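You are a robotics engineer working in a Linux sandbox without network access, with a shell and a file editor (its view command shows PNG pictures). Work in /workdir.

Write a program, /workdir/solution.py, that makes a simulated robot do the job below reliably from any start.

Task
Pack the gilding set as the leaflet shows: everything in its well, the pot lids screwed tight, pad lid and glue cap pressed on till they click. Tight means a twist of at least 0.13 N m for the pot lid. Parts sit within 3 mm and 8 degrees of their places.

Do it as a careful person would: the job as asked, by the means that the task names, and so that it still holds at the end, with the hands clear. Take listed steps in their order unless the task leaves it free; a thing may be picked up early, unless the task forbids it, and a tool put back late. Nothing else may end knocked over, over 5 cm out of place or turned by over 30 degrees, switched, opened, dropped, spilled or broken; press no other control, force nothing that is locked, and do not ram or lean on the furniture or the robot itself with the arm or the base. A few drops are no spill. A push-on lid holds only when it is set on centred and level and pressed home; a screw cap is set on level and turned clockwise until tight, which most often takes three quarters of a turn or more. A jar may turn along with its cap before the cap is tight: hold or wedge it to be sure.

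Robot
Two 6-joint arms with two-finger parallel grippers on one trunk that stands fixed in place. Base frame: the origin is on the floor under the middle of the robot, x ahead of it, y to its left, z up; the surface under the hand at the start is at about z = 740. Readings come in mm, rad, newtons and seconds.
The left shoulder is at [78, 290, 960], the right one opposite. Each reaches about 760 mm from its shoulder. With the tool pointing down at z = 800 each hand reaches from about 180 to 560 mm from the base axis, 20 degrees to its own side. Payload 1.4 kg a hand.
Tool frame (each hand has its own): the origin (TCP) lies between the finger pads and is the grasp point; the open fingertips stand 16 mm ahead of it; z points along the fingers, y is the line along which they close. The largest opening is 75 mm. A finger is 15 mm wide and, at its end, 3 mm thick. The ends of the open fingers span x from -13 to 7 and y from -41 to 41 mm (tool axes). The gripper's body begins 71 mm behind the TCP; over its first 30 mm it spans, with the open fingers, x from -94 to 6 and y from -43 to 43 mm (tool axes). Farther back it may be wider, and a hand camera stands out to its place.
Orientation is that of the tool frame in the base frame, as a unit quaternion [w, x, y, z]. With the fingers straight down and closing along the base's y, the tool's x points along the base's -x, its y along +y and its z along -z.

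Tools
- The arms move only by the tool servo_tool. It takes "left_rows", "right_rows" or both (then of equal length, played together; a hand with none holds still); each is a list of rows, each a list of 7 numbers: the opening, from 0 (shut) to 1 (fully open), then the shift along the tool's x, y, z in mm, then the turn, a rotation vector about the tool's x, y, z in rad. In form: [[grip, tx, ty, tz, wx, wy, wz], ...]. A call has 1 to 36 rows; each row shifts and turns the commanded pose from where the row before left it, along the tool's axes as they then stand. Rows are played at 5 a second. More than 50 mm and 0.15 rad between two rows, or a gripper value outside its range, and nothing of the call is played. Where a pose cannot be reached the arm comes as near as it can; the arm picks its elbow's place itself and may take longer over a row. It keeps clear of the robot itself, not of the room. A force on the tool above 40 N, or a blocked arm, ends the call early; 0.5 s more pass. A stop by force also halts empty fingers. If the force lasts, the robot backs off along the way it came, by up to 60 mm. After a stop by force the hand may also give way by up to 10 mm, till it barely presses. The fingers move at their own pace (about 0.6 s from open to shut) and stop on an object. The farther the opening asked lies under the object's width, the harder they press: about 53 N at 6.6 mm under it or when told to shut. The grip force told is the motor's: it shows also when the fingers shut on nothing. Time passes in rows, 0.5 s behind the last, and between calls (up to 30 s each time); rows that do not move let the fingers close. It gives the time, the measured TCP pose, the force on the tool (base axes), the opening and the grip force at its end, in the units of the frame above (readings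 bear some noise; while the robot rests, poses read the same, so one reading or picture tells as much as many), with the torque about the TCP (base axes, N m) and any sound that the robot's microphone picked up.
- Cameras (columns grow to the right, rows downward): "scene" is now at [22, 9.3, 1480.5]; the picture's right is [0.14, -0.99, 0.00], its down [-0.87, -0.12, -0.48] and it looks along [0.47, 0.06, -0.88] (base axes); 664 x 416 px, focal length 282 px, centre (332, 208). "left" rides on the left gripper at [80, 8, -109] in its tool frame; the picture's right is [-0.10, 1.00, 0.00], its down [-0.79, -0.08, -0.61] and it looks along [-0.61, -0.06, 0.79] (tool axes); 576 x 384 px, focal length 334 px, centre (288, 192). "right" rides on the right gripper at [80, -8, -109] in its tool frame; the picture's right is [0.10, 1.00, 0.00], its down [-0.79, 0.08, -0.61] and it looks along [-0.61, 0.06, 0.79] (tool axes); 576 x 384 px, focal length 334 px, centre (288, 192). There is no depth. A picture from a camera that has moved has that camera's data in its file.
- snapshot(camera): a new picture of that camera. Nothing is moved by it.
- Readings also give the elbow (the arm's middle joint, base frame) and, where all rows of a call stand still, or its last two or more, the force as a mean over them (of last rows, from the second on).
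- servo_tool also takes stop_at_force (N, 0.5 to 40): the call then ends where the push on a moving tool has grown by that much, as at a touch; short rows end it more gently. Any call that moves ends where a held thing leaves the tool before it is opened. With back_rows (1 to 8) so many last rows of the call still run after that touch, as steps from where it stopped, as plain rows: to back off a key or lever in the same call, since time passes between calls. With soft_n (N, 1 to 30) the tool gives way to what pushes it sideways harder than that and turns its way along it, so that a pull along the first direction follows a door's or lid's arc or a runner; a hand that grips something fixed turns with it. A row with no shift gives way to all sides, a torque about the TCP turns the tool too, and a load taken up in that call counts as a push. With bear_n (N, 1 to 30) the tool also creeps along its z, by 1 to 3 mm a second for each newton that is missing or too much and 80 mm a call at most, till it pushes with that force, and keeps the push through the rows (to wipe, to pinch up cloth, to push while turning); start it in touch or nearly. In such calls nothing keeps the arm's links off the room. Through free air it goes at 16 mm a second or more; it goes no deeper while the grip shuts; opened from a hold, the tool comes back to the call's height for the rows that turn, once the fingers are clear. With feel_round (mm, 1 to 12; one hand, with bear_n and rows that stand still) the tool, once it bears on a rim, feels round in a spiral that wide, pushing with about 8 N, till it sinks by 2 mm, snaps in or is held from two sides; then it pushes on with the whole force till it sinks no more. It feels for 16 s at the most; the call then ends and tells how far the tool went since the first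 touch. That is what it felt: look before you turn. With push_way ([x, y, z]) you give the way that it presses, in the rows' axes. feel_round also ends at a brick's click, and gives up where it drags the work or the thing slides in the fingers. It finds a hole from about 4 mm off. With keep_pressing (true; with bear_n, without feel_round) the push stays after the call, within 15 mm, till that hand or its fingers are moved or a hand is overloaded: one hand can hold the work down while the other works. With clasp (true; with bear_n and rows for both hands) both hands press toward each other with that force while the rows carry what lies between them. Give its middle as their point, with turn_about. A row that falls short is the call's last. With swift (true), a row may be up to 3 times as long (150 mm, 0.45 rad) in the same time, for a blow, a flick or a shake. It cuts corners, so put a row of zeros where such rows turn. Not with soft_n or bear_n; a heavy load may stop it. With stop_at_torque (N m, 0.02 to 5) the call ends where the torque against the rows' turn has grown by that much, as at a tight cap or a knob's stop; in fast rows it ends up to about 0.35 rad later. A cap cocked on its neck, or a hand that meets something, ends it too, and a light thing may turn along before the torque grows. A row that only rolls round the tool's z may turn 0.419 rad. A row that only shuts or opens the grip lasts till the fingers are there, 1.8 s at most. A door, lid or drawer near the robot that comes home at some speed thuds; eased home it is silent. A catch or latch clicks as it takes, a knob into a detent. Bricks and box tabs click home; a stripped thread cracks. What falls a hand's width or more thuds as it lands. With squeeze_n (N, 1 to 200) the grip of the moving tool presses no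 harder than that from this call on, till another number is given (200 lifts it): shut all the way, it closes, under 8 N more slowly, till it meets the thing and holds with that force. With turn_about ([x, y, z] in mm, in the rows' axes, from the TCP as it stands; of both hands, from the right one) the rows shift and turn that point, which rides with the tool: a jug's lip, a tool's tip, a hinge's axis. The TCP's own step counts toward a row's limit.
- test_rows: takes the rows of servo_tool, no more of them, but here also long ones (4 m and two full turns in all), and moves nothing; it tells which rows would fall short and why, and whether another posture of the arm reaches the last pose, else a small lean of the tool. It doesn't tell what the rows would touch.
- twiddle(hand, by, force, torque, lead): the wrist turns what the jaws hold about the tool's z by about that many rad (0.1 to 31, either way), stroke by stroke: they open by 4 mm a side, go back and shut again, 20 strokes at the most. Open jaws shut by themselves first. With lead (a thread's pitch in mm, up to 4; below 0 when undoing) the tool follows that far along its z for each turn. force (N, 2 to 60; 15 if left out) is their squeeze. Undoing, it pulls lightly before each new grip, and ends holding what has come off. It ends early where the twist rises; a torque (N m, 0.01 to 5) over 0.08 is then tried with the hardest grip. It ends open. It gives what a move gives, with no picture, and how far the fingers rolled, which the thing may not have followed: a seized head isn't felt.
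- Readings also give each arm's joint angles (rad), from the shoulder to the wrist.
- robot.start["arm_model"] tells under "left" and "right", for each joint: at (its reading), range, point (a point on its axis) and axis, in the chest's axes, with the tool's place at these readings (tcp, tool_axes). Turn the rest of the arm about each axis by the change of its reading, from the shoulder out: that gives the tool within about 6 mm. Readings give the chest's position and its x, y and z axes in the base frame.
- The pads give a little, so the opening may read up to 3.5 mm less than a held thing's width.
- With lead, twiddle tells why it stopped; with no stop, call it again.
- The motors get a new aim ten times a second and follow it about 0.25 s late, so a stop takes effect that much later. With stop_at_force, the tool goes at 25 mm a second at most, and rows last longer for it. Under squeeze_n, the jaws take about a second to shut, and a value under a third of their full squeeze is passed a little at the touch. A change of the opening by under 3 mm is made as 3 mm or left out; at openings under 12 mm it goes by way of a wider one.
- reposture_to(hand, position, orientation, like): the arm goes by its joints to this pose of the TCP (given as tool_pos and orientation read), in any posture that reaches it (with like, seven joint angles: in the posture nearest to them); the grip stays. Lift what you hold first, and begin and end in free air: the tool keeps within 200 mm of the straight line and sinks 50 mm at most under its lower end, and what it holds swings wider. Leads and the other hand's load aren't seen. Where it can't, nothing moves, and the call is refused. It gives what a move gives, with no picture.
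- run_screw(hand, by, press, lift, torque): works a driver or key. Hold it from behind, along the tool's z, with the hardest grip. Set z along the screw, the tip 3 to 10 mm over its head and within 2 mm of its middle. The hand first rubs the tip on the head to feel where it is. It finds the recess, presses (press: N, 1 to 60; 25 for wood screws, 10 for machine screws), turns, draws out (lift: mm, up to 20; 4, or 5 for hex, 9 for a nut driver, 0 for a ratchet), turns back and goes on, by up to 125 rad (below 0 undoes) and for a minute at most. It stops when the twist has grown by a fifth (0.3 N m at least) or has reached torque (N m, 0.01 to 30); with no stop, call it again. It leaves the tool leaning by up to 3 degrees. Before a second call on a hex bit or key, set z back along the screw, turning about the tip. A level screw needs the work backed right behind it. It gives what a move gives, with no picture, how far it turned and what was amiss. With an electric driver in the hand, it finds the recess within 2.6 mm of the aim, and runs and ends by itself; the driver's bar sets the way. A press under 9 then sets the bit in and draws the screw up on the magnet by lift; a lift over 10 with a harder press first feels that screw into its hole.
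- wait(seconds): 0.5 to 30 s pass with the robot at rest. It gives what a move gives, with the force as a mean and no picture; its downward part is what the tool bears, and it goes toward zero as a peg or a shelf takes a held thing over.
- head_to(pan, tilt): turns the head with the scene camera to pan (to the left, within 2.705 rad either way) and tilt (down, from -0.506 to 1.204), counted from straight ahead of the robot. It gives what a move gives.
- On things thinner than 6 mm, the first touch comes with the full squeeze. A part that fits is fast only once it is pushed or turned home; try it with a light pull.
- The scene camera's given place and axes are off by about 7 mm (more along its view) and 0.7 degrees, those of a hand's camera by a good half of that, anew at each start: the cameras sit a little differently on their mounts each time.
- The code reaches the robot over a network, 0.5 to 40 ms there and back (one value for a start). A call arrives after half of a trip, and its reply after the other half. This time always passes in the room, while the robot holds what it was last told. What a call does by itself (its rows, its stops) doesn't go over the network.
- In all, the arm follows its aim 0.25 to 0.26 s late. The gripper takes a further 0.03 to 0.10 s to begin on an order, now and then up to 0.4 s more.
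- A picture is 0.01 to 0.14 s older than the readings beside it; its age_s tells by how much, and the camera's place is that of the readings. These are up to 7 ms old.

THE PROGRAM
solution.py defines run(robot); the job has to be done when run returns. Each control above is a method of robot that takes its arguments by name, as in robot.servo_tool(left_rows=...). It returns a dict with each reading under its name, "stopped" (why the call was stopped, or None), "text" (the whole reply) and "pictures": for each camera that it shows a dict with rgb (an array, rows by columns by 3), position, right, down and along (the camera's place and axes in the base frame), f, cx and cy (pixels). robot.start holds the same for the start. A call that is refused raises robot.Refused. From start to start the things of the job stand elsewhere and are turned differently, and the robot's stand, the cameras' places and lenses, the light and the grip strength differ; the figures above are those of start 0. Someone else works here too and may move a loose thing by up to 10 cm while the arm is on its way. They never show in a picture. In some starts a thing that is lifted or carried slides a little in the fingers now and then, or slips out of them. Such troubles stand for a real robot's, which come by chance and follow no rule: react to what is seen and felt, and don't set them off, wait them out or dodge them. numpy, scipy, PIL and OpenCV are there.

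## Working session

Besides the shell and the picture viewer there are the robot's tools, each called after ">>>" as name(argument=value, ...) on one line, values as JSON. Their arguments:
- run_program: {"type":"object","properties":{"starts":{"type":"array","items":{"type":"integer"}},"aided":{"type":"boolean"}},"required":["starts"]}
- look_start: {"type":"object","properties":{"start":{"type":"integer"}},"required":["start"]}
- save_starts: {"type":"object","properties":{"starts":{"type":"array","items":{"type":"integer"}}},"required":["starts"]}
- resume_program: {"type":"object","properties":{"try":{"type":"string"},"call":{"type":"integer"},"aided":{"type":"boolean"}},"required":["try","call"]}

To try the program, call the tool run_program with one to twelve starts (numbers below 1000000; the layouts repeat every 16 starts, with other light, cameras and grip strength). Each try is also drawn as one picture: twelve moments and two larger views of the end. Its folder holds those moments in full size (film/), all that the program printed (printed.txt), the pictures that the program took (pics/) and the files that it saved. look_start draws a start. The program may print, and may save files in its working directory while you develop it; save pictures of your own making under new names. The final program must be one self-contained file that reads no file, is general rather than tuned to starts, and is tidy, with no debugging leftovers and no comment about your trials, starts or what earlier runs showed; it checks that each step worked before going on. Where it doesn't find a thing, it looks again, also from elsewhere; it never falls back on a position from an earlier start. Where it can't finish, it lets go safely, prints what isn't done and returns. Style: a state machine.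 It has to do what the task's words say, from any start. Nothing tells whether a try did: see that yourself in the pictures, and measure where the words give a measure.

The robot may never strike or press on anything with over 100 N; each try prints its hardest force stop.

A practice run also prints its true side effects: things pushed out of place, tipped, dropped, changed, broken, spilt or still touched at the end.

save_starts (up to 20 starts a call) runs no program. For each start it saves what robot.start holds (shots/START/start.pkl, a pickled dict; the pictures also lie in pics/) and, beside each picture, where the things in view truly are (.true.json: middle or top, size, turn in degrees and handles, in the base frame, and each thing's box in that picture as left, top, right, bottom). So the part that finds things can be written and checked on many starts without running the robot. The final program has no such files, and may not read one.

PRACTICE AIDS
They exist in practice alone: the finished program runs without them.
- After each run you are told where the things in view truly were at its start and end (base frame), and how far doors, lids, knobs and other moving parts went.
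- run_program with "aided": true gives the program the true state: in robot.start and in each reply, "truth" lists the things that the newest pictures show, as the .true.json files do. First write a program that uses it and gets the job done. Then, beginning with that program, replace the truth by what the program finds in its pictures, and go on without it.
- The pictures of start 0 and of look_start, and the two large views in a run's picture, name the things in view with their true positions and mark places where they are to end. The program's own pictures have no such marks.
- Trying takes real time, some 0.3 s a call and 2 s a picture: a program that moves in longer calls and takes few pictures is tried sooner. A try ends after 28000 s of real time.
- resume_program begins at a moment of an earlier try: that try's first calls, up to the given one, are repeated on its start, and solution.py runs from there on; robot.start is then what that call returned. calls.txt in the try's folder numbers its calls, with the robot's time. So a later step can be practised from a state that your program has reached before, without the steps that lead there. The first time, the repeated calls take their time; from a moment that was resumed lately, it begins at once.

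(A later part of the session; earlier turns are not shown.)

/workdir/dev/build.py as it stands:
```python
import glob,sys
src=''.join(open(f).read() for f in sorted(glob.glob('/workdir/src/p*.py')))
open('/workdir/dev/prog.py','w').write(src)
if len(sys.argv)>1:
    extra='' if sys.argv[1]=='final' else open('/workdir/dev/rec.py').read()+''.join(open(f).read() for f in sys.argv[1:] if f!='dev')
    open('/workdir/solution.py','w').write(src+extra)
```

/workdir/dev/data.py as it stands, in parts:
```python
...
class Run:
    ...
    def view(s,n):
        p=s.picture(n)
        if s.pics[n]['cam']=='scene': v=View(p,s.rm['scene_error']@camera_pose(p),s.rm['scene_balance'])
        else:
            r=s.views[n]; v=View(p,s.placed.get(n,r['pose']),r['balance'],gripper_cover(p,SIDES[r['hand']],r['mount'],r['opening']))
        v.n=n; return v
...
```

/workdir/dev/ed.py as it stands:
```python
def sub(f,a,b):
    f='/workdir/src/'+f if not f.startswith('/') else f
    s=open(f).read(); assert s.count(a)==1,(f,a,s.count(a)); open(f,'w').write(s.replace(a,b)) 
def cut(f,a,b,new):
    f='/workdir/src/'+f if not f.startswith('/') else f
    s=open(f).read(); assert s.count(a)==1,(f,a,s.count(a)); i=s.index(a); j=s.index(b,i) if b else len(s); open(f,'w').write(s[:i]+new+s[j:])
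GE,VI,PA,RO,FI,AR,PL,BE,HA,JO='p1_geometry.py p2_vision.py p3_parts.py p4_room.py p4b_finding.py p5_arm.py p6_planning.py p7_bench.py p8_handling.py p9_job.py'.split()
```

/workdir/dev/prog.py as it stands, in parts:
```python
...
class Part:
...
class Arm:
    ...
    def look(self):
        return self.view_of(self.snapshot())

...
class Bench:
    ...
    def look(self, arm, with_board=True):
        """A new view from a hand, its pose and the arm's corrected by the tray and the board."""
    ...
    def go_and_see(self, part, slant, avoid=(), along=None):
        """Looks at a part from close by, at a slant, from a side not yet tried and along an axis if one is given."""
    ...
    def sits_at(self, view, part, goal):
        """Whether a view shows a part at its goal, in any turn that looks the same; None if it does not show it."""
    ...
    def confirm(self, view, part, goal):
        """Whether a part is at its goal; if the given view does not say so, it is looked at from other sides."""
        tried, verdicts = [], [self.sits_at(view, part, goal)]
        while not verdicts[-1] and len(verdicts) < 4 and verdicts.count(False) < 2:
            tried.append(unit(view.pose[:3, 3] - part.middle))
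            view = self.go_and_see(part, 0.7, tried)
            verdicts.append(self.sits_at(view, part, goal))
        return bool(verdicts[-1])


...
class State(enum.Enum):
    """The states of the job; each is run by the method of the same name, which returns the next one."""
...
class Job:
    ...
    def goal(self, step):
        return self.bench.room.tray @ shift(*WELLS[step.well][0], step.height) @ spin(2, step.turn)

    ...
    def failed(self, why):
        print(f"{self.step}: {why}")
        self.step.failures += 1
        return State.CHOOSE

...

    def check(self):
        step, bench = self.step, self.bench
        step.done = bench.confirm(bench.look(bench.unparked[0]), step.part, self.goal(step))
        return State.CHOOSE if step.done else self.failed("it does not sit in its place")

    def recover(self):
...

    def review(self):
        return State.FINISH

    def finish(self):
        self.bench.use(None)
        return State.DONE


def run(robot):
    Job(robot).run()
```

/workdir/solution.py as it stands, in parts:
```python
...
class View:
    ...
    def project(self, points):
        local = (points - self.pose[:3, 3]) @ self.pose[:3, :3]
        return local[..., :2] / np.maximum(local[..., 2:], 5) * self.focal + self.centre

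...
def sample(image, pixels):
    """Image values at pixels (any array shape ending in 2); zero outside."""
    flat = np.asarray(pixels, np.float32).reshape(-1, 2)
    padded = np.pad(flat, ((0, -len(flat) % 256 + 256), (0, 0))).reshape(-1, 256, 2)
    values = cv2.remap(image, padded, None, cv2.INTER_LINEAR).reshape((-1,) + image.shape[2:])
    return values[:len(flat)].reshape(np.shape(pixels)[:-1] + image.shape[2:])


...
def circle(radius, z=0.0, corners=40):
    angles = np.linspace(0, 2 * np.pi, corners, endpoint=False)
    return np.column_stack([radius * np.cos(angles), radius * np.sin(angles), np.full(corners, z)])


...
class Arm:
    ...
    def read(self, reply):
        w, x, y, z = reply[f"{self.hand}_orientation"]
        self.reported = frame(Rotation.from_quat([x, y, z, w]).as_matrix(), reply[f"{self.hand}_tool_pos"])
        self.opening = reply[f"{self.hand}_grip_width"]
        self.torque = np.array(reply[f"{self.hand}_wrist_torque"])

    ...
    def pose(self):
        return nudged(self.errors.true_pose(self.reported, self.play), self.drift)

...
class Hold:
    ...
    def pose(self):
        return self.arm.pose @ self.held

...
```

```bash
cd /workdir/dev && cat > /tmp/e1.py <<'EOF'
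from ed import *
sub(JO, '''    def review(self):
        return State.FINISH
''', '''    def review(self):
        """Looks over the tray once more, and takes up again each step whose part has left its place."""
        bench, views = self.bench, []
        covered = [step.base for step in self.steps if step.done]
        for step in (step for step in self.steps if step.done and step not in covered):
            self.step, near = step, [view for view in views if view.shows(step.part.middle, 290)]
            if not any(bench.sits_at(view, Part(step.part.kind, step.part.pose), self.goal(step)) for view in near):
                views.append(bench.go_and_see(step.part, 0.6))
                if not self.verify(views[-1]):
                    return self.failed("it has left its place")
        return State.FINISH
''')
sub(JO, '''    def check(self):
        step, bench = self.step, self.bench
        step.done = bench.confirm(bench.look(bench.unparked[0]), step.part, self.goal(step))
        return State.CHOOSE if step.done else self.failed("it does not sit in its place")
''', '''    def verify(self, view):
        """Whether the step is done: its part must be seen in place; one that has been fastened, not elsewhere."""
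        step = self.step
        verdict = self.bench.confirm(view, step.part, self.goal(step))
        step.done = step.base is not None if verdict is None else verdict
        return step.done

    def check(self):
        if self.verify(self.bench.look(self.bench.unparked[0])):
            return State.CHOOSE
        return self.failed("it does not sit in its place")
''')
sub(BE, '''        """Whether a part is at its goal; if the given view does not say so, it is looked at from other sides."""''',
'''        """Whether a part is at its goal, or None; if the given view does not say so, it is looked at from other sides."""''')
sub(BE, '''        return bool(verdicts[-1])''', '''        return verdicts[-1] or (False if verdicts.count(False) > 1 else None)''')
EOF
python /tmp/e1.py; grep -n "class View" -A75 ../src/p2_vision.py
```

```text
29:class View:
30-    """A picture with its camera's pose; `covered` marks the pixels that the gripper hides."""
31-
32-    def __init__(self, picture, pose, balance=np.ones(3), covered=None):
33-        self.rgb = picture["rgb"].astype(np.float32) * balance.astype(np.float32)
34-        self.pose = pose
35-        self.focal = picture["f"]
36-        self.centre = np.array([picture["cx"], picture["cy"]]) - 0.5
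37-        self.maps = colour_maps(self.rgb, np.percentile(self.rgb[::4, ::4].mean(2), 75) + 6)
38-        self.open = np.ones(self.rgb.shape[:2], np.float32) if covered is None else (~covered).astype(np.float32)
39-
40-    @functools.cached_property
41-    def edge_maps(self):
42-        """For eight directions of an edge's normal, how much such an edge shows at or near each pixel (0 to 1)."""
43-        smooth = cv2.GaussianBlur(self.rgb, (0, 0), 0.8)
44-        across, down = (cv2.Sobel(smooth, -1, *order, scale=0.125) for order in ((1, 0), (0, 1)))
45-        whole = (across ** 2 + down ** 2).mean(2) + 1e-3
46-        maps = []
47-        for angle in np.arange(8) * np.pi / 8:
48-            share = (cv2.addWeighted(across, np.cos(angle), down, np.sin(angle), 0) ** 2).mean(2) / whole
49-            edges = ramp(whole ** 0.5, 1.5, 6) * ramp(share, 0.7, 0.92) * self.open
50-            maps.append(cv2.GaussianBlur(edges.astype(np.float32), (0, 0), 1.2))
51-        return np.array(maps)
52-
53-    def project(self, points):
54-        local = (points - self.pose[:3, 3]) @ self.pose[:3, :3]
55-        return local[..., :2] / np.maximum(local[..., 2:], 5) * self.focal + self.centre
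56-
57-    def rays(self, pixels):
58-        flat = (np.asarray(pixels, float) - self.centre) / self.focal
59-        return np.concatenate([flat, np.ones_like(flat[..., :1])], -1) @ self.pose[:3, :3].T
60-
61-    def on_level(self, pixels, height):
62-        """Where the pixels' rays meet a level plane."""
63-        rays = self.rays(pixels)
64-        return self.pose[:3, 3] + rays * (height - self.pose[2, 3]) / np.minimum(rays[..., 2:], -0.02)
65-
66-
67-def camera_pose(picture):
68-    axes = np.array([picture["right"], picture["down"], picture["along"]]).T
69-    return frame(Rotation.from_matrix(axes).as_matrix(), picture["position"])
70-
71-
72-def sample(image, pixels):
73-    """Image values at pixels (any array shape ending in 2); zero outside."""
74-    flat = np.asarray(pixels, np.float32).reshape(-1, 2)
75-    padded = np.pad(flat, ((0, -len(flat) % 256 + 256), (0, 0))).reshape(-1, 256, 2)
76-    values = cv2.remap(image, padded, None, cv2.INTER_LINEAR).reshape((-1,) + image.shape[2:])
77-    return values[:len(flat)].reshape(np.shape(pixels)[:-1] + image.shape[2:])
78-
79-
80-@dataclass
81-class Outline:
82-    """Points on a model's edges, their directions, their outer sides, and the rule by which each is looked for."""
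83-    points: np.ndarray
84-    tangents: np.ndarray
85-    outward: np.ndarray
86-    rules: np.ndarray
87-
88-    @staticmethod
89-    def join(outlines):
90-        return Outline(*(np.concatenate([getattr(o, name) for o in outlines])
91-                         for name in ("points", "tangents", "outward", "rules")))
92-
93-    def where(self, keep):
94-        return Outline(self.points[keep], self.tangents[keep], self.outward[keep], self.rules[keep])
95-
96-
97-def trace(corners, rule, spacing, outward, closed=True):
98-    """Outline along a polyline; `outward` gives the outer side for points and tangents."""
99-    corners = np.asarray(corners, float)
100-    if closed:
101-        corners = np.vstack([corners, corners[:1]])
102-    steps = np.diff(corners, axis=0)
103-    run = np.append(0, np.cumsum(norm(steps, axis=1)))
104-    count = max(int(run[-1] / spacing), 3)Traceback (most recent call last):
  File "/tmp/e1.py", line 1, in <module>
    from ed import *
ModuleNotFoundError: No module named 'ed'
```

```bash
cd /workdir/dev && cat >> /tmp/e1.py <<'EOF'
sub(VI, '''    def rays(self, pixels):
''', '''    def shows(self, point, within):
        """Whether a point is well inside the picture, not behind the gripper, and near enough."""
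        pixel = self.project(point)
        return (norm(point - self.pose[:3, 3]) < within and (abs(pixel - self.centre) < self.centre - 45).all()
                and sample(self.open, pixel + circle(30, corners=8)[:, :2]).min() > 0.5)

    def rays(self, pixels):
''')
EOF
PYTHONPATH=. python /tmp/e1.py && cd .. && python dev/build.py dev && python -c "import ast;ast.parse(open('solution.py').read())"
```

```text
(no output)
```

>>> run_program(starts=[16,17], aided=true)

```text
start 16: the program ran to its end; ended at 6012 s after 3332 calls; force stops 0; side effects: none; picture: runs/024_start16/film.png
truly, at the start (base frame, mm): magenta flake pot middle [598.0, 124.0, 766.0], turned -96.0 degrees; gold flake pot middle [398.0, 407.0, 766.0], turned 132.0 degrees; blue flake pot middle [422.0, 301.0, 766.0], turned -143.0 degrees; green flake pot middle [308.0, 442.0, 760.0], turned 102.0 degrees; set sponge middle [547.0, -198.0, 763.0], turned -128.0 degrees; set sponge middle [326.0, -236.0, 763.0], turned 66.0 degrees; felt glue pad middle [280.0, -93.0, 757.0], turned -145.0 degrees; new star stamp middle [402.0, -303.0, 772.0], turned 57.0 degrees; new heart stamp middle [474.0, -274.0, 772.0], turned -1.0 degrees; tacky glue dropper middle [320.0, -342.0, 770.0], turned -133.0 degrees; stubby dusting brush middle [362.0, -62.0, 782.0], turned -108.0 degrees; pot lid middle [332.0, 350.0, 756.0], turned -90.0 degrees; pot lid middle [356.0, 74.0, 756.0], turned 113.0 degrees; pot lid middle [357.0, 261.0, 756.0], turned -108.0 degrees; pot lid middle [507.0, 480.0, 745.0], turned -99.0 degrees; glue pad lid middle [447.0, -230.0, 757.0], turned -90.0 degrees
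truly, at the end (base frame, mm): magenta flake pot middle [522.0, 153.0, 771.0], turned -180.0 degrees; gold flake pot middle [523.0, 82.0, 776.0], turned -180.0 degrees; blue flake pot middle [520.0, 16.0, 776.0], turned -180.0 degrees; green flake pot middle [520.0, -51.0, 776.0], turned -180.0 degrees; set sponge middle [447.0, 172.0, 768.0], turned 90.0 degrees; set sponge middle [447.0, 138.0, 768.0], turned -90.0 degrees; felt glue pad middle [447.0, 94.0, 772.0], turned -90.0 degrees; new star stamp middle [447.0, 48.0, 777.0], turned -90.0 degrees; new heart stamp middle [447.0, 9.0, 777.0], turned -90.0 degrees; tacky glue dropper middle [448.0, -32.0, 786.0], turned 135.0 degrees; stubby dusting brush middle [447.0, -71.0, 788.0], turned -175.0 degrees; pot lid middle [516.0, 16.0, 786.0], turned -75.0 degrees; pot lid middle [522.0, 153.0, 782.0], turned 126.0 degrees; pot lid middle [523.0, 78.0, 786.0], turned 145.0 degrees; pot lid middle [516.0, -51.0, 786.0], turned -127.0 degrees; glue pad lid middle [447.0, 94.0, 779.0], turned -90.0 degrees

start 17: the program ran to its end; ended at 2404 s after 1383 calls; force stops 0; side effects: none; picture: runs/024_start17/film.png
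truly, at the start (base frame, mm): magenta flake pot middle [569.0, 249.0, 766.0], turned -127.0 degrees; gold flake pot middle [400.0, 312.0, 766.0], turned -46.0 degrees; blue flake pot middle [464.0, 336.0, 766.0], turned 80.0 degrees; green flake pot middle [376.0, 233.0, 766.0], turned 38.0 degrees; set sponge middle [332.0, -163.0, 763.0], turned -32.0 degrees; set sponge middle [347.0, -265.0, 763.0], turned -90.0 degrees; felt glue pad middle [488.0, -411.0, 749.0], turned -69.0 degrees; new star stamp middle [412.0, -279.0, 772.0], turned -48.0 degrees; new heart stamp middle [515.0, -347.0, 772.0], turned 77.0 degrees; tacky glue dropper middle [643.0, -278.0, 752.0], turned 92.0 degrees; pot lid middle [332.0, 300.0, 756.0], turned -90.0 degrees; pot lid middle [365.0, 110.0, 756.0], turned -123.0 degrees; pot lid middle [287.0, 106.0, 755.0], turned -66.0 degrees; pot lid middle [552.0, 358.0, 756.0], turned 117.0 degrees; glue pad lid middle [487.0, -279.0, 757.0], turned -46.0 degrees; dropper cap middle [618.0, -67.0, 748.0], turned 4.0 degrees
truly, at the end (base frame, mm): magenta flake pot middle [522.0, 101.0, 771.0], turned -92.0 degrees; gold flake pot middle [524.0, 33.0, 776.0], turned 0.0 degrees; blue flake pot middle [521.0, -35.0, 776.0], turned 0.0 degrees; green flake pot middle [522.0, -103.0, 771.0], turned 90.0 degrees; set sponge middle [332.0, -163.0, 763.0], turned -32.0 degrees; set sponge middle [347.0, -265.0, 763.0], turned -90.0 degrees; felt glue pad middle [488.0, -411.0, 749.0], turned -69.0 degrees; new star stamp middle [412.0, -279.0, 772.0], turned -48.0 degrees; new heart stamp middle [515.0, -347.0, 772.0], turned 77.0 degrees; tacky glue dropper middle [643.0, -278.0, 752.0], turned 92.0 degrees; stubby dusting brush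 middle [632.0, -402.0, 754.0], turned 56.0 degrees; pot lid middle [517.0, -35.0, 787.0], turned 89.0 degrees; pot lid middle [522.0, 101.0, 782.0], turned -20.0 degrees; pot lid middle [528.0, 33.0, 786.0], turned 55.0 degrees; pot lid middle [552.0, 358.0, 756.0], turned 117.0 degrees; glue pad lid middle [487.0, -279.0, 757.0], turned -46.0 degrees
```

```bash
cd /workdir && grep -E "^!!|^[A-Z_]+ \[" runs/024_start17/log.txt | cut -c1-170 | awk '/^!!/ || /^(CHOOSE|FINISH|REVIEW|SEARCH|SURVEY|RECOVER)/' | head -120
```

```text
SURVEY [65] t150 real96 
CHOOSE [96] t228 real166 
CHOOSE [126] t265 real209 magenta pot into its well
CHOOSE [157] t302 real251 gold pot into its well
CHOOSE [185] t343 real302 blue pot into its well
CHOOSE [208] t378 real332 green pot into its well
CHOOSE [251] t450 real430 green pot into its well
CHOOSE [316] t564 real599 lid onto the magenta pot
!! SCREW: stopped in row 25 (left hand): the held thing left the tool; the commanded pose is now the measured one
RECOVER [380] t696 real775 lid onto the gold pot
CHOOSE [383] t700 real780 lid onto the gold pot
!! COVER: the lid does not go on
RECOVER [448] t818 real979 lid onto the gold pot
CHOOSE [462] t834 real1008 lid onto the gold pot
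!! COVER: the lid does not go on
RECOVER [522] t948 real1193 lid onto the gold pot
CHOOSE [536] t966 real1219 lid onto the gold pot
!! COVER: the lid does not go on
RECOVER [597] t1074 real1387 lid onto the gold pot
CHOOSE [611] t1091 real1412 lid onto the gold pot
!! COVER: the lid does not go on
RECOVER [668] t1199 real1604 lid onto the gold pot
CHOOSE [679] t1212 real1624 lid onto the gold pot
!! COVER: the lid does not go on
RECOVER [735] t1316 real1817 lid onto the gold pot
CHOOSE [749] t1332 real1844 lid onto the gold pot
!! COVER: the lid does not go on
RECOVER [809] t1440 real2036 lid onto the gold pot
CHOOSE [823] t1457 real2060 lid onto the gold pot
!! COVER: the lid does not go on
RECOVER [887] t1570 real2254 lid onto the gold pot
CHOOSE [898] t1584 real2272 lid onto the gold pot
!! COVER: the lid does not go on
RECOVER [968] t1710 real2474 lid onto the gold pot
CHOOSE [979] t1723 real2491 lid onto the gold pot
!! SCREW: stopped in row 20 (left hand): the held thing left the tool; the commanded pose is now the measured one
RECOVER [1022] t1790 real2567 lid onto the gold pot
CHOOSE [1025] t1794 real2572 lid onto the gold pot
!! COVER: the lid does not go on
RECOVER [1085] t1908 real2782 lid onto the gold pot
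CHOOSE [1099] t1924 real2810 lid onto the gold pot
!! COVER: the lid does not go on
RECOVER [1157] t2032 real2999 lid onto the gold pot
CHOOSE [1171] t2047 real3026 lid onto the gold pot
!! SCREW: stopped in row 19 (right hand): the held thing left the tool; the commanded pose is now the measured one
RECOVER [1257] t2208 real3317 lid onto the blue pot
CHOOSE [1260] t2212 real3324 lid onto the blue pot
!! COVER: the lid does not go on
RECOVER [1321] t2325 real3525 lid onto the blue pot
!! RECOVER: the hand does not get to its place
RECOVER [1331] t2335 real3543 lid onto the blue pot
!! RECOVER: a pose was out of reach
RECOVER [1333] t2338 real3549 lid onto the blue pot
CHOOSE [1336] t2343 real3560 lid onto the blue pot
!! PICK: the fingers read 0.0 mm on the lid
RECOVER [1348] t2360 real3578 lid onto the blue pot
CHOOSE [1351] t2364 real3586 lid onto the blue pot
!! lid onto the blue pot: no way to grip it
CHOOSE [1353] t2368 real3589 lid onto the blue pot
!! INSPECT: the hand did not arrive
RECOVER [1358] t2383 real3600 lid onto the blue pot
!! RECOVER: a pose was out of reach
RECOVER [1361] t2387 real3603 lid onto the blue pot
!! RECOVER: a pose was out of reach
RECOVER [1362] t2388 real3603 lid onto the blue pot
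!! RECOVER: a pose was out of reach
RECOVER [1363] t2388 real3604 lid onto the blue pot
!! RECOVER: a pose was out of reach
RECOVER [1364] t2389 real3604 lid onto the blue pot
!! RECOVER: a pose was out of reach
RECOVER [1365] t2390 real3605 lid onto the blue pot
!! RECOVER: a pose was out of reach
RECOVER [1366] t2391 real3605 lid onto the blue pot
!! RECOVER: a pose was out of reach
RECOVER [1367] t2391 real3606 lid onto the blue pot
!! RECOVER: a pose was out of reach
RECOVER [1368] t2392 real3606 lid onto the blue pot
!! RECOVER: a pose was out of reach
RECOVER [1369] t2393 real3606 lid onto the blue pot
!! RECOVER: a pose was out of reach
RECOVER [1370] t2394 real3607 lid onto the blue pot
!! RECOVER: a pose was out of reach
RECOVER [1371] t2394 real3607 lid onto the blue pot
!! RECOVER: a pose was out of reach
RECOVER [1372] t2395 real3608 lid onto the blue pot
!! RECOVER: a pose was out of reach
RECOVER [1373] t2396 real3608 lid onto the blue pot
!! RECOVER: a pose was out of reach
RECOVER [1374] t2396 real3609 lid onto the blue pot
!! RECOVER: a pose was out of reach
RECOVER [1375] t2397 real3609 lid onto the blue pot
!! RECOVER: a pose was out of reach
RECOVER [1376] t2398 real3610 lid onto the blue pot
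!! RECOVER: a pose was out of reach
RECOVER [1377] t2399 real3610 lid onto the blue pot
!! RECOVER: a pose was out of reach
RECOVER [1378] t2399 real3611 lid onto the blue pot
!! RECOVER: a pose was out of reach
RECOVER [1379] t2400 real3611 lid onto the blue pot
!! RECOVER: a pose was out of reach
RECOVER [1380] t2401 real3612 lid onto the blue pot
!! RECOVER: a pose was out of reach
RECOVER [1381] t2402 real3612 lid onto the blue pot
!! RECOVER: a pose was out of reach
FINISH [1382] t2402 real3613 lid onto the blue pot
!! Not done: lid onto the gold pot
!! Not done: lid onto the blue pot
!! Not done: lid onto the green pot
!! Not done: pad into its well
!! Not done: sponge into its well
!! Not done: sponge into its well
!! Not done: pad lid onto the pad
!! Not done: star into its well
!! Not done: heart into its well
!! Not done: brush into its well
!! Not done: dropper into its well
!! Not done: cap onto the dropper
```

```bash
cd /workdir && grep -E "^!!|^[A-Z_]+ \[" runs/024_start16/log.txt | cut -c1-170 | awk '/^!!/ || /^(CHOOSE|FINISH|REVIEW|SEARCH|SURVEY|RECOVER)/' | head -150
```

```text
SURVEY [61] t142 real94 
CHOOSE [92] t210 real154 
CHOOSE [125] t252 real200 magenta pot into its well
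CHOOSE [155] t292 real252 gold pot into its well
CHOOSE [182] t332 real300 blue pot into its well
CHOOSE [209] t376 real349 green pot into its well
CHOOSE [269] t477 real501 lid onto the magenta pot
CHOOSE [332] t591 real657 lid onto the gold pot
!! SCREW: stopped in row 19 (left hand): the held thing left the tool; the commanded pose is now the measured one
RECOVER [405] t712 real807 lid onto the blue pot
CHOOSE [408] t716 real809 lid onto the blue pot
!! COVER: the lid does not go on
RECOVER [470] t835 real994 lid onto the blue pot
CHOOSE [481] t848 real1012 lid onto the blue pot
!! COVER: the lid does not go on
RECOVER [539] t955 real1179 lid onto the blue pot
CHOOSE [553] t970 real1201 lid onto the blue pot
!! COVER: the lid does not go on
RECOVER [614] t1081 real1373 lid onto the blue pot
!! RECOVER: the hand does not get to its place
RECOVER [624] t1091 real1388 lid onto the blue pot
CHOOSE [627] t1095 real1393 lid onto the blue pot
!! COVER: the lid does not go on
RECOVER [683] t1201 real1570 lid onto the blue pot
CHOOSE [697] t1217 real1589 lid onto the blue pot
!! SCREW: stopped in row 19 (left hand): the held thing left the tool; the commanded pose is now the measured one
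RECOVER [759] t1329 real1753 lid onto the blue pot
CHOOSE [762] t1332 real1755 lid onto the blue pot
!! COVER: the lid does not go on
RECOVER [825] t1455 real1956 lid onto the blue pot
CHOOSE [835] t1467 real1973 lid onto the blue pot
!! COVER: the lid does not go on
RECOVER [893] t1579 real2154 lid onto the blue pot
CHOOSE [904] t1593 real2174 lid onto the blue pot
!! SCREW: stopped in row 21 (left hand): the held thing left the tool; the commanded pose is now the measured one
RECOVER [941] t1648 real2230 lid onto the blue pot
CHOOSE [944] t1652 real2233 lid onto the blue pot
!! COVER: the lid does not go on
RECOVER [1014] t1786 real2427 lid onto the blue pot
!! RECOVER: a pose was out of reach
RECOVER [1027] t1802 real2452 lid onto the blue pot
CHOOSE [1030] t1806 real2460 lid onto the blue pot
!! COVER: the lid does not go on
RECOVER [1094] t1934 real2649 lid onto the blue pot
CHOOSE [1106] t1950 real2674 lid onto the blue pot
!! COVER: the lid does not go on
RECOVER [1162] t2051 real2863 lid onto the blue pot
CHOOSE [1176] t2067 real2886 lid onto the blue pot
!! SCREW: stopped in row 14 (right hand): the held thing left the tool; the commanded pose is now the measured one
RECOVER [1243] t2202 real3057 lid onto the green pot
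CHOOSE [1246] t2206 real3060 lid onto the green pot
!! COVER: the lid does not go on
RECOVER [1304] t2307 real3249 lid onto the green pot
CHOOSE [1318] t2323 real3276 lid onto the green pot
!! COVER: the lid does not go on
RECOVER [1375] t2423 real3466 lid onto the green pot
CHOOSE [1387] t2436 real3482 lid onto the green pot
!! COVER: the lid does not go on
RECOVER [1443] t2533 real3680 lid onto the green pot
CHOOSE [1456] t2548 real3706 lid onto the green pot
!! COVER: the lid does not go on
RECOVER [1515] t2650 real3895 lid onto the green pot
CHOOSE [1529] t2665 real3920 lid onto the green pot
!! COVER: the lid does not go on
RECOVER [1584] t2764 real4130 lid onto the green pot
CHOOSE [1598] t2780 real4164 lid onto the green pot
!! COVER: the lid does not go on
RECOVER [1658] t2895 real4389 lid onto the green pot
CHOOSE [1669] t2911 real4415 lid onto the green pot
!! SCREW: stopped in row 22 (right hand): the held thing left the tool; the commanded pose is now the measured one
RECOVER [1703] t2962 real4490 lid onto the green pot
CHOOSE [1706] t2966 real4492 lid onto the green pot
!! COVER: the lid does not go on
RECOVER [1767] t3072 real4731 lid onto the green pot
CHOOSE [1781] t3088 real4763 lid onto the green pot
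!! INSPECT: the hand did not arrive
RECOVER [1787] t3110 real4778 lid onto the green pot
CHOOSE [1790] t3115 real4781 lid onto the green pot
!! SCREW: stopped in row 30 (right hand): the held thing left the tool; the commanded pose is now the measured one
RECOVER [1831] t3187 real4883 lid onto the green pot
CHOOSE [1834] t3191 real4885 lid onto the green pot
!! COVER: the lid does not go on
RECOVER [1892] t3299 real5102 lid onto the green pot
CHOOSE [1904] t3315 real5125 lid onto the green pot
CHOOSE [1927] t3346 real5156 pad into its well
CHOOSE [1956] t3388 real5212 pad into its well
CHOOSE [1981] t3423 real5250 sponge into its well
CHOOSE [2010] t3466 real5304 sponge into its well
CHOOSE [2032] t3498 real5343 sponge into its well
CHOOSE [2062] t3544 real5402 sponge into its well
CHOOSE [2098] t3602 real5490 pad lid onto the pad
CHOOSE [2118] t3631 real5522 star into its well
CHOOSE [2150] t3683 real5602 star into its well
CHOOSE [2193] t3750 real5714 heart into its well
CHOOSE [2225] t3790 real5770 brush into its well
CHOOSE [2254] t3830 real5829 dropper into its well
CHOOSE [2281] t3873 real5871 cap onto the dropper
CHOOSE [2321] t3950 real5978 cap onto the dropper
REVIEW [2321] t3950 real5978 cap onto the dropper
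!! blue pot into its well: it has left its place
CHOOSE [2331] t3986 real5999 blue pot into its well
SEARCH [2339] t4018 real6018 blue pot into its well
CHOOSE [2441] t4216 real6150 blue pot into its well
SEARCH [2441] t4216 real6150 blue pot into its well
CHOOSE [2534] t4396 real6268 blue pot into its well
SEARCH [2534] t4396 real6268 blue pot into its well
CHOOSE [2629] t4589 real6399 blue pot into its well
SEARCH [2629] t4589 real6399 blue pot into its well
CHOOSE [2722] t4763 real6527 blue pot into its well
SEARCH [2722] t4763 real6527 blue pot into its well
CHOOSE [2815] t4945 real6657 blue pot into its well
REVIEW [2815] t4945 real6657 blue pot into its well
!! green pot into its well: it has left its place
CHOOSE [2823] t4968 real6673 green pot into its well
SEARCH [2829] t4985 real6686 green pot into its well
CHOOSE [2938] t5210 real6834 green pot into its well
SEARCH [2938] t5210 real6834 green pot into its well
CHOOSE [3031] t5387 real6951 green pot into its well
SEARCH [3031] t5387 real6951 green pot into its well
CHOOSE [3124] t5567 real7071 green pot into its well
SEARCH [3124] t5567 real7071 green pot into its well
CHOOSE [3217] t5755 real7202 green pot into its well
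SEARCH [3217] t5755 real7202 green pot into its well
CHOOSE [3311] t5950 real7358 green pot into its well
REVIEW [3311] t5950 real7358 green pot into its well
FINISH [3331] t6007 real7401 cap onto the dropper
!! Not done: blue pot into its well
!! Not done: green pot into its well
!! Not done: lid onto the blue pot
!! Not done: lid onto the green pot
```

View /workdir/runs/024_start16/film.png

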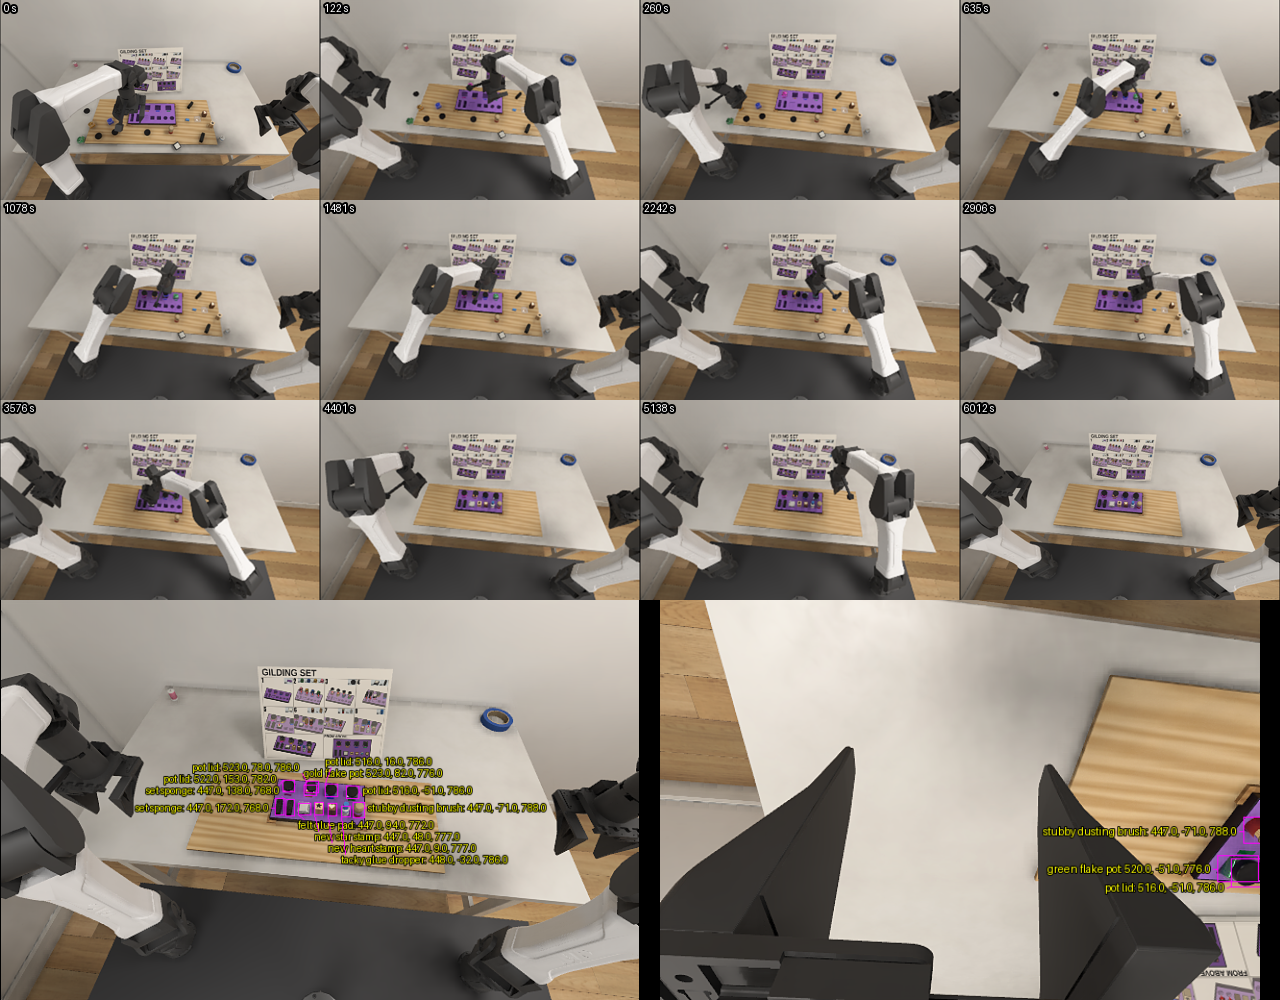

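```bash
cd /workdir && awk '/^CHOOSE \[269\]/,/^CHOOSE \[408\]/' runs/024_start16/log.txt | cut -c1-210
```

```text
CHOOSE [269] t477 real501 lid onto the magenta pot
INSPECT [269] t477 real501 lid onto the gold pot
   again lid v271 drift [-0.6 -1.4 -0.2 -0.3 -0.1 -0.1] r0.66 moved 0 est-true [-0.7  0.8  0.5] tilt 0/0 yaw 5/-108
   again lid v273 drift [-0.3 -1.3 -0.7 -0.1 -0.4 -0.1] r0.96 moved 1 est-true [-1.1  0.7  0.3] tilt 0/0 yaw 16/-108
   plan left final True pitch -10 z 20 to [525.2  89.4 776.5] margins 5.0 4.1
PICK [273] t487 real510 lid onto the gold pot
   keep lid v275 drift [-0.5 -0.7 -0.5 -0.4 -0.2  0.1] True r0.97 est-true [-0.8  0.8  0.2] tilt 0/0 yaw 10/-108
   keep lid v278 drift [-0.5 -1.1 -0.6 -0.4 -0.2  0. ] True r0.77 est-true [-1.1  1.  -0.1] tilt 0/0 yaw 18/-108
   gripped 36.7 off plan [ 1.   0.  -0.5  0.  -0.1 -0. ]
   watch lid v284 drift [-0.5 -1.  -0.7 -0.4 -0.2  0.1] s0.76 n92 moved [-1.3 -0.   0.4 -0.  -0.5 -0. ] est-true [-1.5 -0.  -1.5] tilt 1/0 yaw 18/-108
COVER [284] t502 real524 lid onto the gold pot
   watch lid v286 drift [ 0.4 -0.5 -0.9 -0.   0.3  0.1] s0.78 n96 moved [-0.  -0.1  0.  -0.  -0.  -0. ] est-true [ 0.5  0.  -0.5] tilt 0/1 yaw 1/-126
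   watch lid v288 drift [-0.5 -1.5 -0.7 -0.   0.3  0. ] s0.77 n94 moved [-0.1 -0.   0.1 -0.   0.  -0. ] est-true [ 0.5 -0.1 -0.6] tilt 0/1 yaw -0/-127
   watch lid v290 drift [-0.3 -1.3 -0.8 -0.1  0.3  0.1] s0.77 n93 moved [ 0.1  0.1 -0.2 -0.   0.  -0. ] est-true [ 0.2  0.2 -0.8] tilt 0/1 yaw -0/-127
     push [291] [-0.  -0.  -0.3] err [-1.9  1.   3.9 -0.1  0.2 -0.2] F [-0.3  0.8  0.4] T [0.02 0.   0.01] w 36.7
     push [292] [-0.  -0.  -0.7] err [-1.   0.9  2.3 -0.1  0.  -0. ] F [ 1.9 -1.5  2.3] T [ 0.02  0.06 -0.02] w 36.7
     push [293] [-0.  -0.  -2.5] err [-1.   1.   1.6 -0.1  0.  -0. ] F [ 1.1 -0.6  4. ] T [0.   0.09 0.02] w 36.7
     push [294] [-0.  -0.  -0.4] err [-0.8  1.3  1.9 -0.1 -0.2 -0.1] F [ 1.2 -1.9  2.5] T [0.05 0.08 0.02] w 36.7
SCREW [296] t518 real550 lid onto the gold pot
     turn [299] 2 err [-0.3  1.5  1.   0.2 -0.3  0.3] F [ 0.4 -0.6  0.5] T [ 0.02 -0.01  0.02] w 49.7
     turn [301] 2 err [ 0.7  0.8  2.9  0.1 -0.3  0.2] F [-1.   1.   0.2] T [-0.01  0.02  0.05] w 49.7
     turn [302] 1 err [ 0.8  0.6 -1.9  0.1  0.  -0.1] F [ 8.5 -5.   0.5] T [0.02 0.04 0.07] w 49.7
     turn [304] 17 err [-0.7 -0.6 -2.6 -0.6  0.5  0.5] F [ 0.  -1.1  2.1] T [ 0.   -0.08  0.07] w 36.7
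     turn [305] 1 err [-0.6 -1.6  0.8  0.   0.3 -0. ] F [ 0.4 -1.   0. ] T [ 0.   -0.07 -0.02] w 36.7
     turn [307] 8 err [-1.3 -1.5 -3.1 -0.3  0.5 -0.6] F [ 6.2 -4.1  0.7] T [ 0.03  0.05 -0.03] w 49.7
     turn [309] 2 err [-1.9  0.3 -2.2  0.1  0.3  0.2] F [ 2.9 -0.9 -0.9] T [0.   0.06 0.01] w 49.7
     turn [310] 1 err [ 0.4 -0.3  1.2 -0.  -0.1  0.1] F [ 8.4 -3.4  0.7] T [-0.01  0.08  0.01] w 49.7
     turn [312] 17 err [-1.3  1.7 -3.6 -0.1  0.3  0.7] F [-13.3   4.7  -0.7] T [ 0.01 -0.09  0.08] w 36.7
     turn [313] 1 err [ 0.3 -0.3  1.1 -0.3 -0.4  0. ] F [ 7.1 -3.2  0.2] T [0.03 0.02 0.01] w 36.7
     turn [315] 8 err [ 0.9 -1.2  2.2  0.1 -0.4 -0.4] F [ 6.5 -3.1 -1.1] T [-0.01  0.04 -0.04] w 49.7
     turn [317] 1 err [-2.7  2.1 -4.4  0.2  0.5  0. ] F [-7.9  3.3 -0.7] T [ 0.01 -0.01 -0.03] w 49.7
     turn [318] 1 err [ 1.5 -0.1  3.3  0.  -0.4  0.2] F [-9.   4.5 -0.8] T [-0.03 -0.05 -0.1 ] w 49.7
     turn [319] 3 err [ 3.  -0.3  6.7 -0.1 -0.5  0.3] F [0.4 0.8 1.1] T [0.01 0.03 0.01] w 49.7
     turn [320] 1 err [-1.4  0.2 -4.4 -0.1  0.5  0.2] F [-1.8  1.  -0.3] T [ 0.02 -0.03  0.01] w 49.7
     turn [321] 1 err [-0.8  0.4 -2.2 -0.   0.2 -0.1] F [-1.1 -0.7 -0.3] T [-0.01 -0.01  0.02] w 49.7
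     turn [322] 1 err [-0.3  0.4 -3.   0.   0.1  0. ] F [ 2.9  0.  -0.7] T [-0.04  0.03  0.  ] w 49.7
     turn [323] 1 err [-1.4  1.  -1.2  0.1  0.2 -0. ] F [-0.4  0.8 -1.2] T [-0.04  0.02  0.01] w 49.7
     turn [325] 17 err [-1.5  0.3 -0.7 -0.3  0.3  3. ] F [ 6.7 -3.2  0.5] T [ 0.04 -0.04  0.56] w 36.5
     turn [326] 1 err [-0.2  0.3 -0.5  0.2  0.1 -0.2] F [ 3.4 -1.9  1.8] T [-0.01  0.02  0.51] w 36.5
     turn [327] 1 err [ 0.2  0.4  0.5  0.1 -0.2  0.9] F [ 3.7 -1.  -0.1] T [0.01 0.03 0.21] w 36.5
     turn [329] 5 err [ 2.7  0.1  2.7 -0.4 -1.   0.1] F [-2.8  1.8 -0.8] T [ 0.03 -0.01  0.01] w 50.5
CHECK [329] t586 real652 lid onto the gold pot
   sits lid v330 drift [-0.1 -0.6 -0.5  0.   0.2  0. ] None [r0.17 e1.0 [0.4 0.3 0.1] 0] [r0.25 e1.9 [0.8 2.1 9.5] 19] [r0.22 e1.6 [ 1.   2.8 12.7] 9] [r0.18 e1.2 [ 0.7  2.6 12.8] 7] est-true [-0.7  1.5  1.9] t
   sits lid v332 drift [-1.6 -0.7 -0.3  0.  -0.9  0.2] True [r0.85 e9.4 [-0.5 -0.2 -0.1] 1] [r0.88 e9.9 [ 0.2 -0.2 -0.8] 1] [r0.29 e2.0 [ 2.3 -0.3 -0.2] 2] [r0.26 e1.5 [-1.  -0.   8.7] 14] est-true [0.1 0.2 0. 
CHOOSE [332] t591 real657 lid onto the gold pot
INSPECT [332] t591 real657 lid onto the blue pot
   again lid v334 drift [ 0.1 -1.   0.  -0.1 -0.2 -0.1] r1.01 moved 0 est-true [-0.4  0.7  0.4] tilt 0/0 yaw -2/-90
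   plan left final True pitch 30 z 20 to [525.4  21.1 776.5] margins 7.7 5.3
PICK [334] t595 real661 lid onto the blue pot
   keep lid v336 drift [ 0.3  0.  -0.   0.  -0.2  0.2] True r1.02 est-true [-0.2  0.9  0.3] tilt 0/0 yaw 1/-90
   keep lid v340 drift [-0.  -0.1 -0.2 -0.1 -0.1 -0.1] True r1.02 est-true [-0.6  1.8  0.2] tilt 0/0 yaw -1/-90
   gripped 36.5 off plan [ 0.7  0.   0.2 -0.   0.  -0. ]
   watch lid v346 drift [ 0.1 -0.1 -0.3 -0.1 -0.1 -0. ] s0.86 n81 moved [-1.5 -0.1 -0.5 -0.  -0.2  0. ] est-true [-0.5  1.8 -0.6] tilt 0/0 yaw -1/-90
COVER [346] t608 real672 lid onto the blue pot
   watch lid v348 drift [ 0.9  1.  -0.2  0.  -0.2  0.3] s0.59 n55 moved [-0.1 -0.1  0.1 -0.   0.1  0. ] est-true [ 0.4 -1.1  0.1] tilt 0/0 yaw -164/107
   watch lid v350 drift [ 0.4  0.1 -0.5  0.1 -0.2  0.3] s0.58 n54 moved [ 0.2 -0.  -0.2  0.  -0.2 -0. ] est-true [ 0.4 -0.9 -0.2] tilt 0/0 yaw -165/106
   watch lid v352 drift [ 0.  -1.  -0.5  0.1 -0.2  0.3] s0.61 n57 moved [ 0.2 -0.  -0.2 -0.  -0.2  0. ] est-true [-0.3 -1.3 -0.1] tilt 0/0 yaw -165/106
     push [355] [-0.  -0.  -0.3] err [ 0.   0.1  8.2  0.1 -0.2 -0.3] F [-1.   0.8  1. ] T [ 0.02  0.05 -0.01] w 36.5
     push [356] [-0.  -0.  -0.7] err [-0.5 -0.3  3.8  0.3  0.2 -0.2] F [ 0.6 -0.6  0. ] T [ 0.   -0.03  0.  ] w 36.5
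     push [357] [-0.  -0.  -2.5] err [-0.8 -0.5  2.7  0.2  0.3 -0.3] F [2.3 0.1 3.6] T [0.02 0.03 0.03] w 36.5
     push [358] [-0.  -0.  -0.4] err [-0.6 -0.7  2.9  0.2  0.2 -0.4] F [ 1.1 -0.8  1.3] T [ 0.    0.08 -0.04] w 36.5
SCREW [360] t629 real705 lid onto the blue pot
     turn [363] 2 err [-1.8  0.2 -2.4  0.4  0.2 -0.1] F [ 1.3 -1.8 -0.3] T [ 0.    0.   -0.01] w 50.5
     turn [365] 2 err [ 1.2 -1.7  4.4 -0.  -0.3 -0. ] F [ 6.4 -6.2 -0.5] T [0.   0.02 0.02] w 50.5
     turn [366] 1 err [-1.9  0.9 -5.5  0.4  0.3 -0. ] F [ 0.7 -2.2  0.4] T [0.04 0.02 0.02] w 50.5
     turn [367] 1 err [ 0.1 -0.5 -0.5 -0.2  0.   0. ] F [ 9.9 -9.2 -0.7] T [0.05 0.01 0.06] w 50.5
     turn [369] 15 err [-1.2  2.3 -1.2  0.1 -0.3  0.4] F [-3.9  0.4  0.6] T [ 0.02 -0.02  0.06] w 36.7
     turn [370] 1 err [ 0.1 -0.1  0.4 -0.3 -0.4  0.1] F [ 3.6 -1.3  0. ] T [0.04 0.01 0.02] w 36.7
     turn [372] 7 err [ 3.7  2.3  4.8 -0.4 -0.5  0.4] F [ 1.6 -1.1  0.2] T [ 0.03  0.04 -0.03] w 49.7
     turn [374] 1 err [-0.   1.   1.1 -0.   0.2  0.2] F [-2.4  2.4 -0.6] T [-0.01  0.01 -0.02] w 49.7
     turn [375] 3 err [-3.2  0.9 -5.4  0.6  0.6 -0.2] F [ 3.2 -2.9 -0.1] T [0.   0.   0.02] w 49.7
     turn [376] 1 err [-2.2  0.5 -2.9  0.3  0.3 -0.1] F [-0.3  0.5 -0.4] T [ 0.01  0.02 -0.02] w 49.7
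     turn [377] 1 err [ 0.3 -1.5  2.3 -0.3 -0.4 -0.1] F [-0.9  1.1 -0.4] T [0.   0.   0.01] w 49.7
     turn [378] 1 err [ 2.7 -2.9  6.8 -0.4 -0.6 -0. ] F [-2.2  1.3 -0.1] T [-0.02  0.   -0.01] w 49.7
     turn [379] 1 err [-1.2  0.3 -1.9  0.1  0.2  0. ] F [-2.3  0.4  0. ] T [-0.03 -0.02  0.01] w 49.7
     turn [381] 15 err [-0.3  3.5 -4.6  0.6 -0.4  0.5] F [-3.6  1.   0.6] T [-0.02 -0.08  0.07] w 36.5
     turn [382] 1 err [ 0.4 -0.2  0.8 -0.1 -0.4  0. ] F [12.2 -5.   0.5] T [ 0.03  0.04 -0.05] w 36.5
     turn [384] 7 err [ 1.1  1.   2.2 -0.1  0.  -0.1] F [-9.9  9.3 -0.5] T [-0.04 -0.04 -0.07] w 50.5
     turn [386] 1 err [-0.9  2.8 -4.8  0.4  0.4 -0. ] F [ 2.9 -1.5 -0.4] T [ 0.01  0.07 -0.02] w 50.5
     turn [387] 1 err [ 0.7 -1.5  5.4 -0.2 -0.2  0. ] F [-5.7  4.  -0.6] T [0.01 0.01 0.  ] w 50.5
     turn [388] 1 err [-1.9  1.3 -5.   0.3  0.5  0. ] F [ 2.7 -2.7  0.1] T [ 0.01  0.03 -0.02] w 50.5
     turn [389] 1 err [ 0.  -0.1 -1.2 -0.1 -0.1  0. ] F [-1.3  0.3 -0.1] T [ 0.    0.02 -0.02] w 50.5
     turn [390] 2 err [-0.1 -0.6  3.4 -0.3 -0.4 -0.1] F [ 7.1 -5.9  0.4] T [ 0.04  0.08 -0.01] w 50.5
     turn [391] 1 err [ 0.6 -0.4  2.5 -0.1 -0.3  0. ] F [-2.1  1.9 -0.1] T [-0.02 -0.03 -0.02] w 50.5
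     turn [392] 1 err [ 1.3 -1.3 -0.2 -0.   0.   0. ] F [-1.5  2.2  0. ] T [-0.05  0.03  0.01] w 50.5
     turn [393] 1 err [-2.3  1.9 -6.9  0.6  0.7  0. ] F [ 3.7 -1.7 -0.5] T [-0.04  0.    0.02] w 50.5
     turn [394] 1 err [ 0.9 -0.8  2.3 -0.1 -0.2  0. ] F [-0.1  0.5 -1. ] T [-0.04  0.    0.01] w 50.5
     turn [396] 15 err [-1.   1.2  2.3  0.2 -0.6  0.6] F [-3.5  0.8  2.2] T [-0.06  0.02  0.09] w 36.5
     turn [397] 1 err [-0.   0.6  0.5 -0.1 -0.2  0.1] F [ 4.4 -1.9  0.7] T [0.   0.07 0.05] w 36.5
     turn [399] 7 err [ 2.9  1.6  4.4 -0.3 -0.8  0.2] F [-10.    7.6   0.3] T [-0.04  0.    0.02] w 50.5
     turn [401] 1 err [-1.8  1.1 -1.3  0.4  0.2 -0.1] F [-3.2  2.2 -0.6] T [-0.05 -0.01 -0.03] w 50.5
     turn [402] 2 err [-0.9 -0.3 -2.3  0.   0.2 -0.1] F [ 5.1 -4.7 -0.9] T [0.05 0.02 0.02] w 50.5
     turn [403] 1 err [-0.1 -0.4  0.1 -0.  -0.1 -0.1] F [-1.   0.5 -0.6] T [-0.01 -0.04 -0.02] w 50.5
  [405 711.5] servo_tool {'stop_at_torque': 0.32} STOP: stopped in row 19 (left hand): the held thing left the tool; the commanded pose is now the measured one | stopped in row 19 (left hand): the held thing le
!! SCREW: stopped in row 19 (left hand): the held thing left the tool; the commanded pose is now the measured one
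RECOVER [405] t712 real807 lid onto the blue pot
CHOOSE [408] t716 real809 lid onto the blue pot
```

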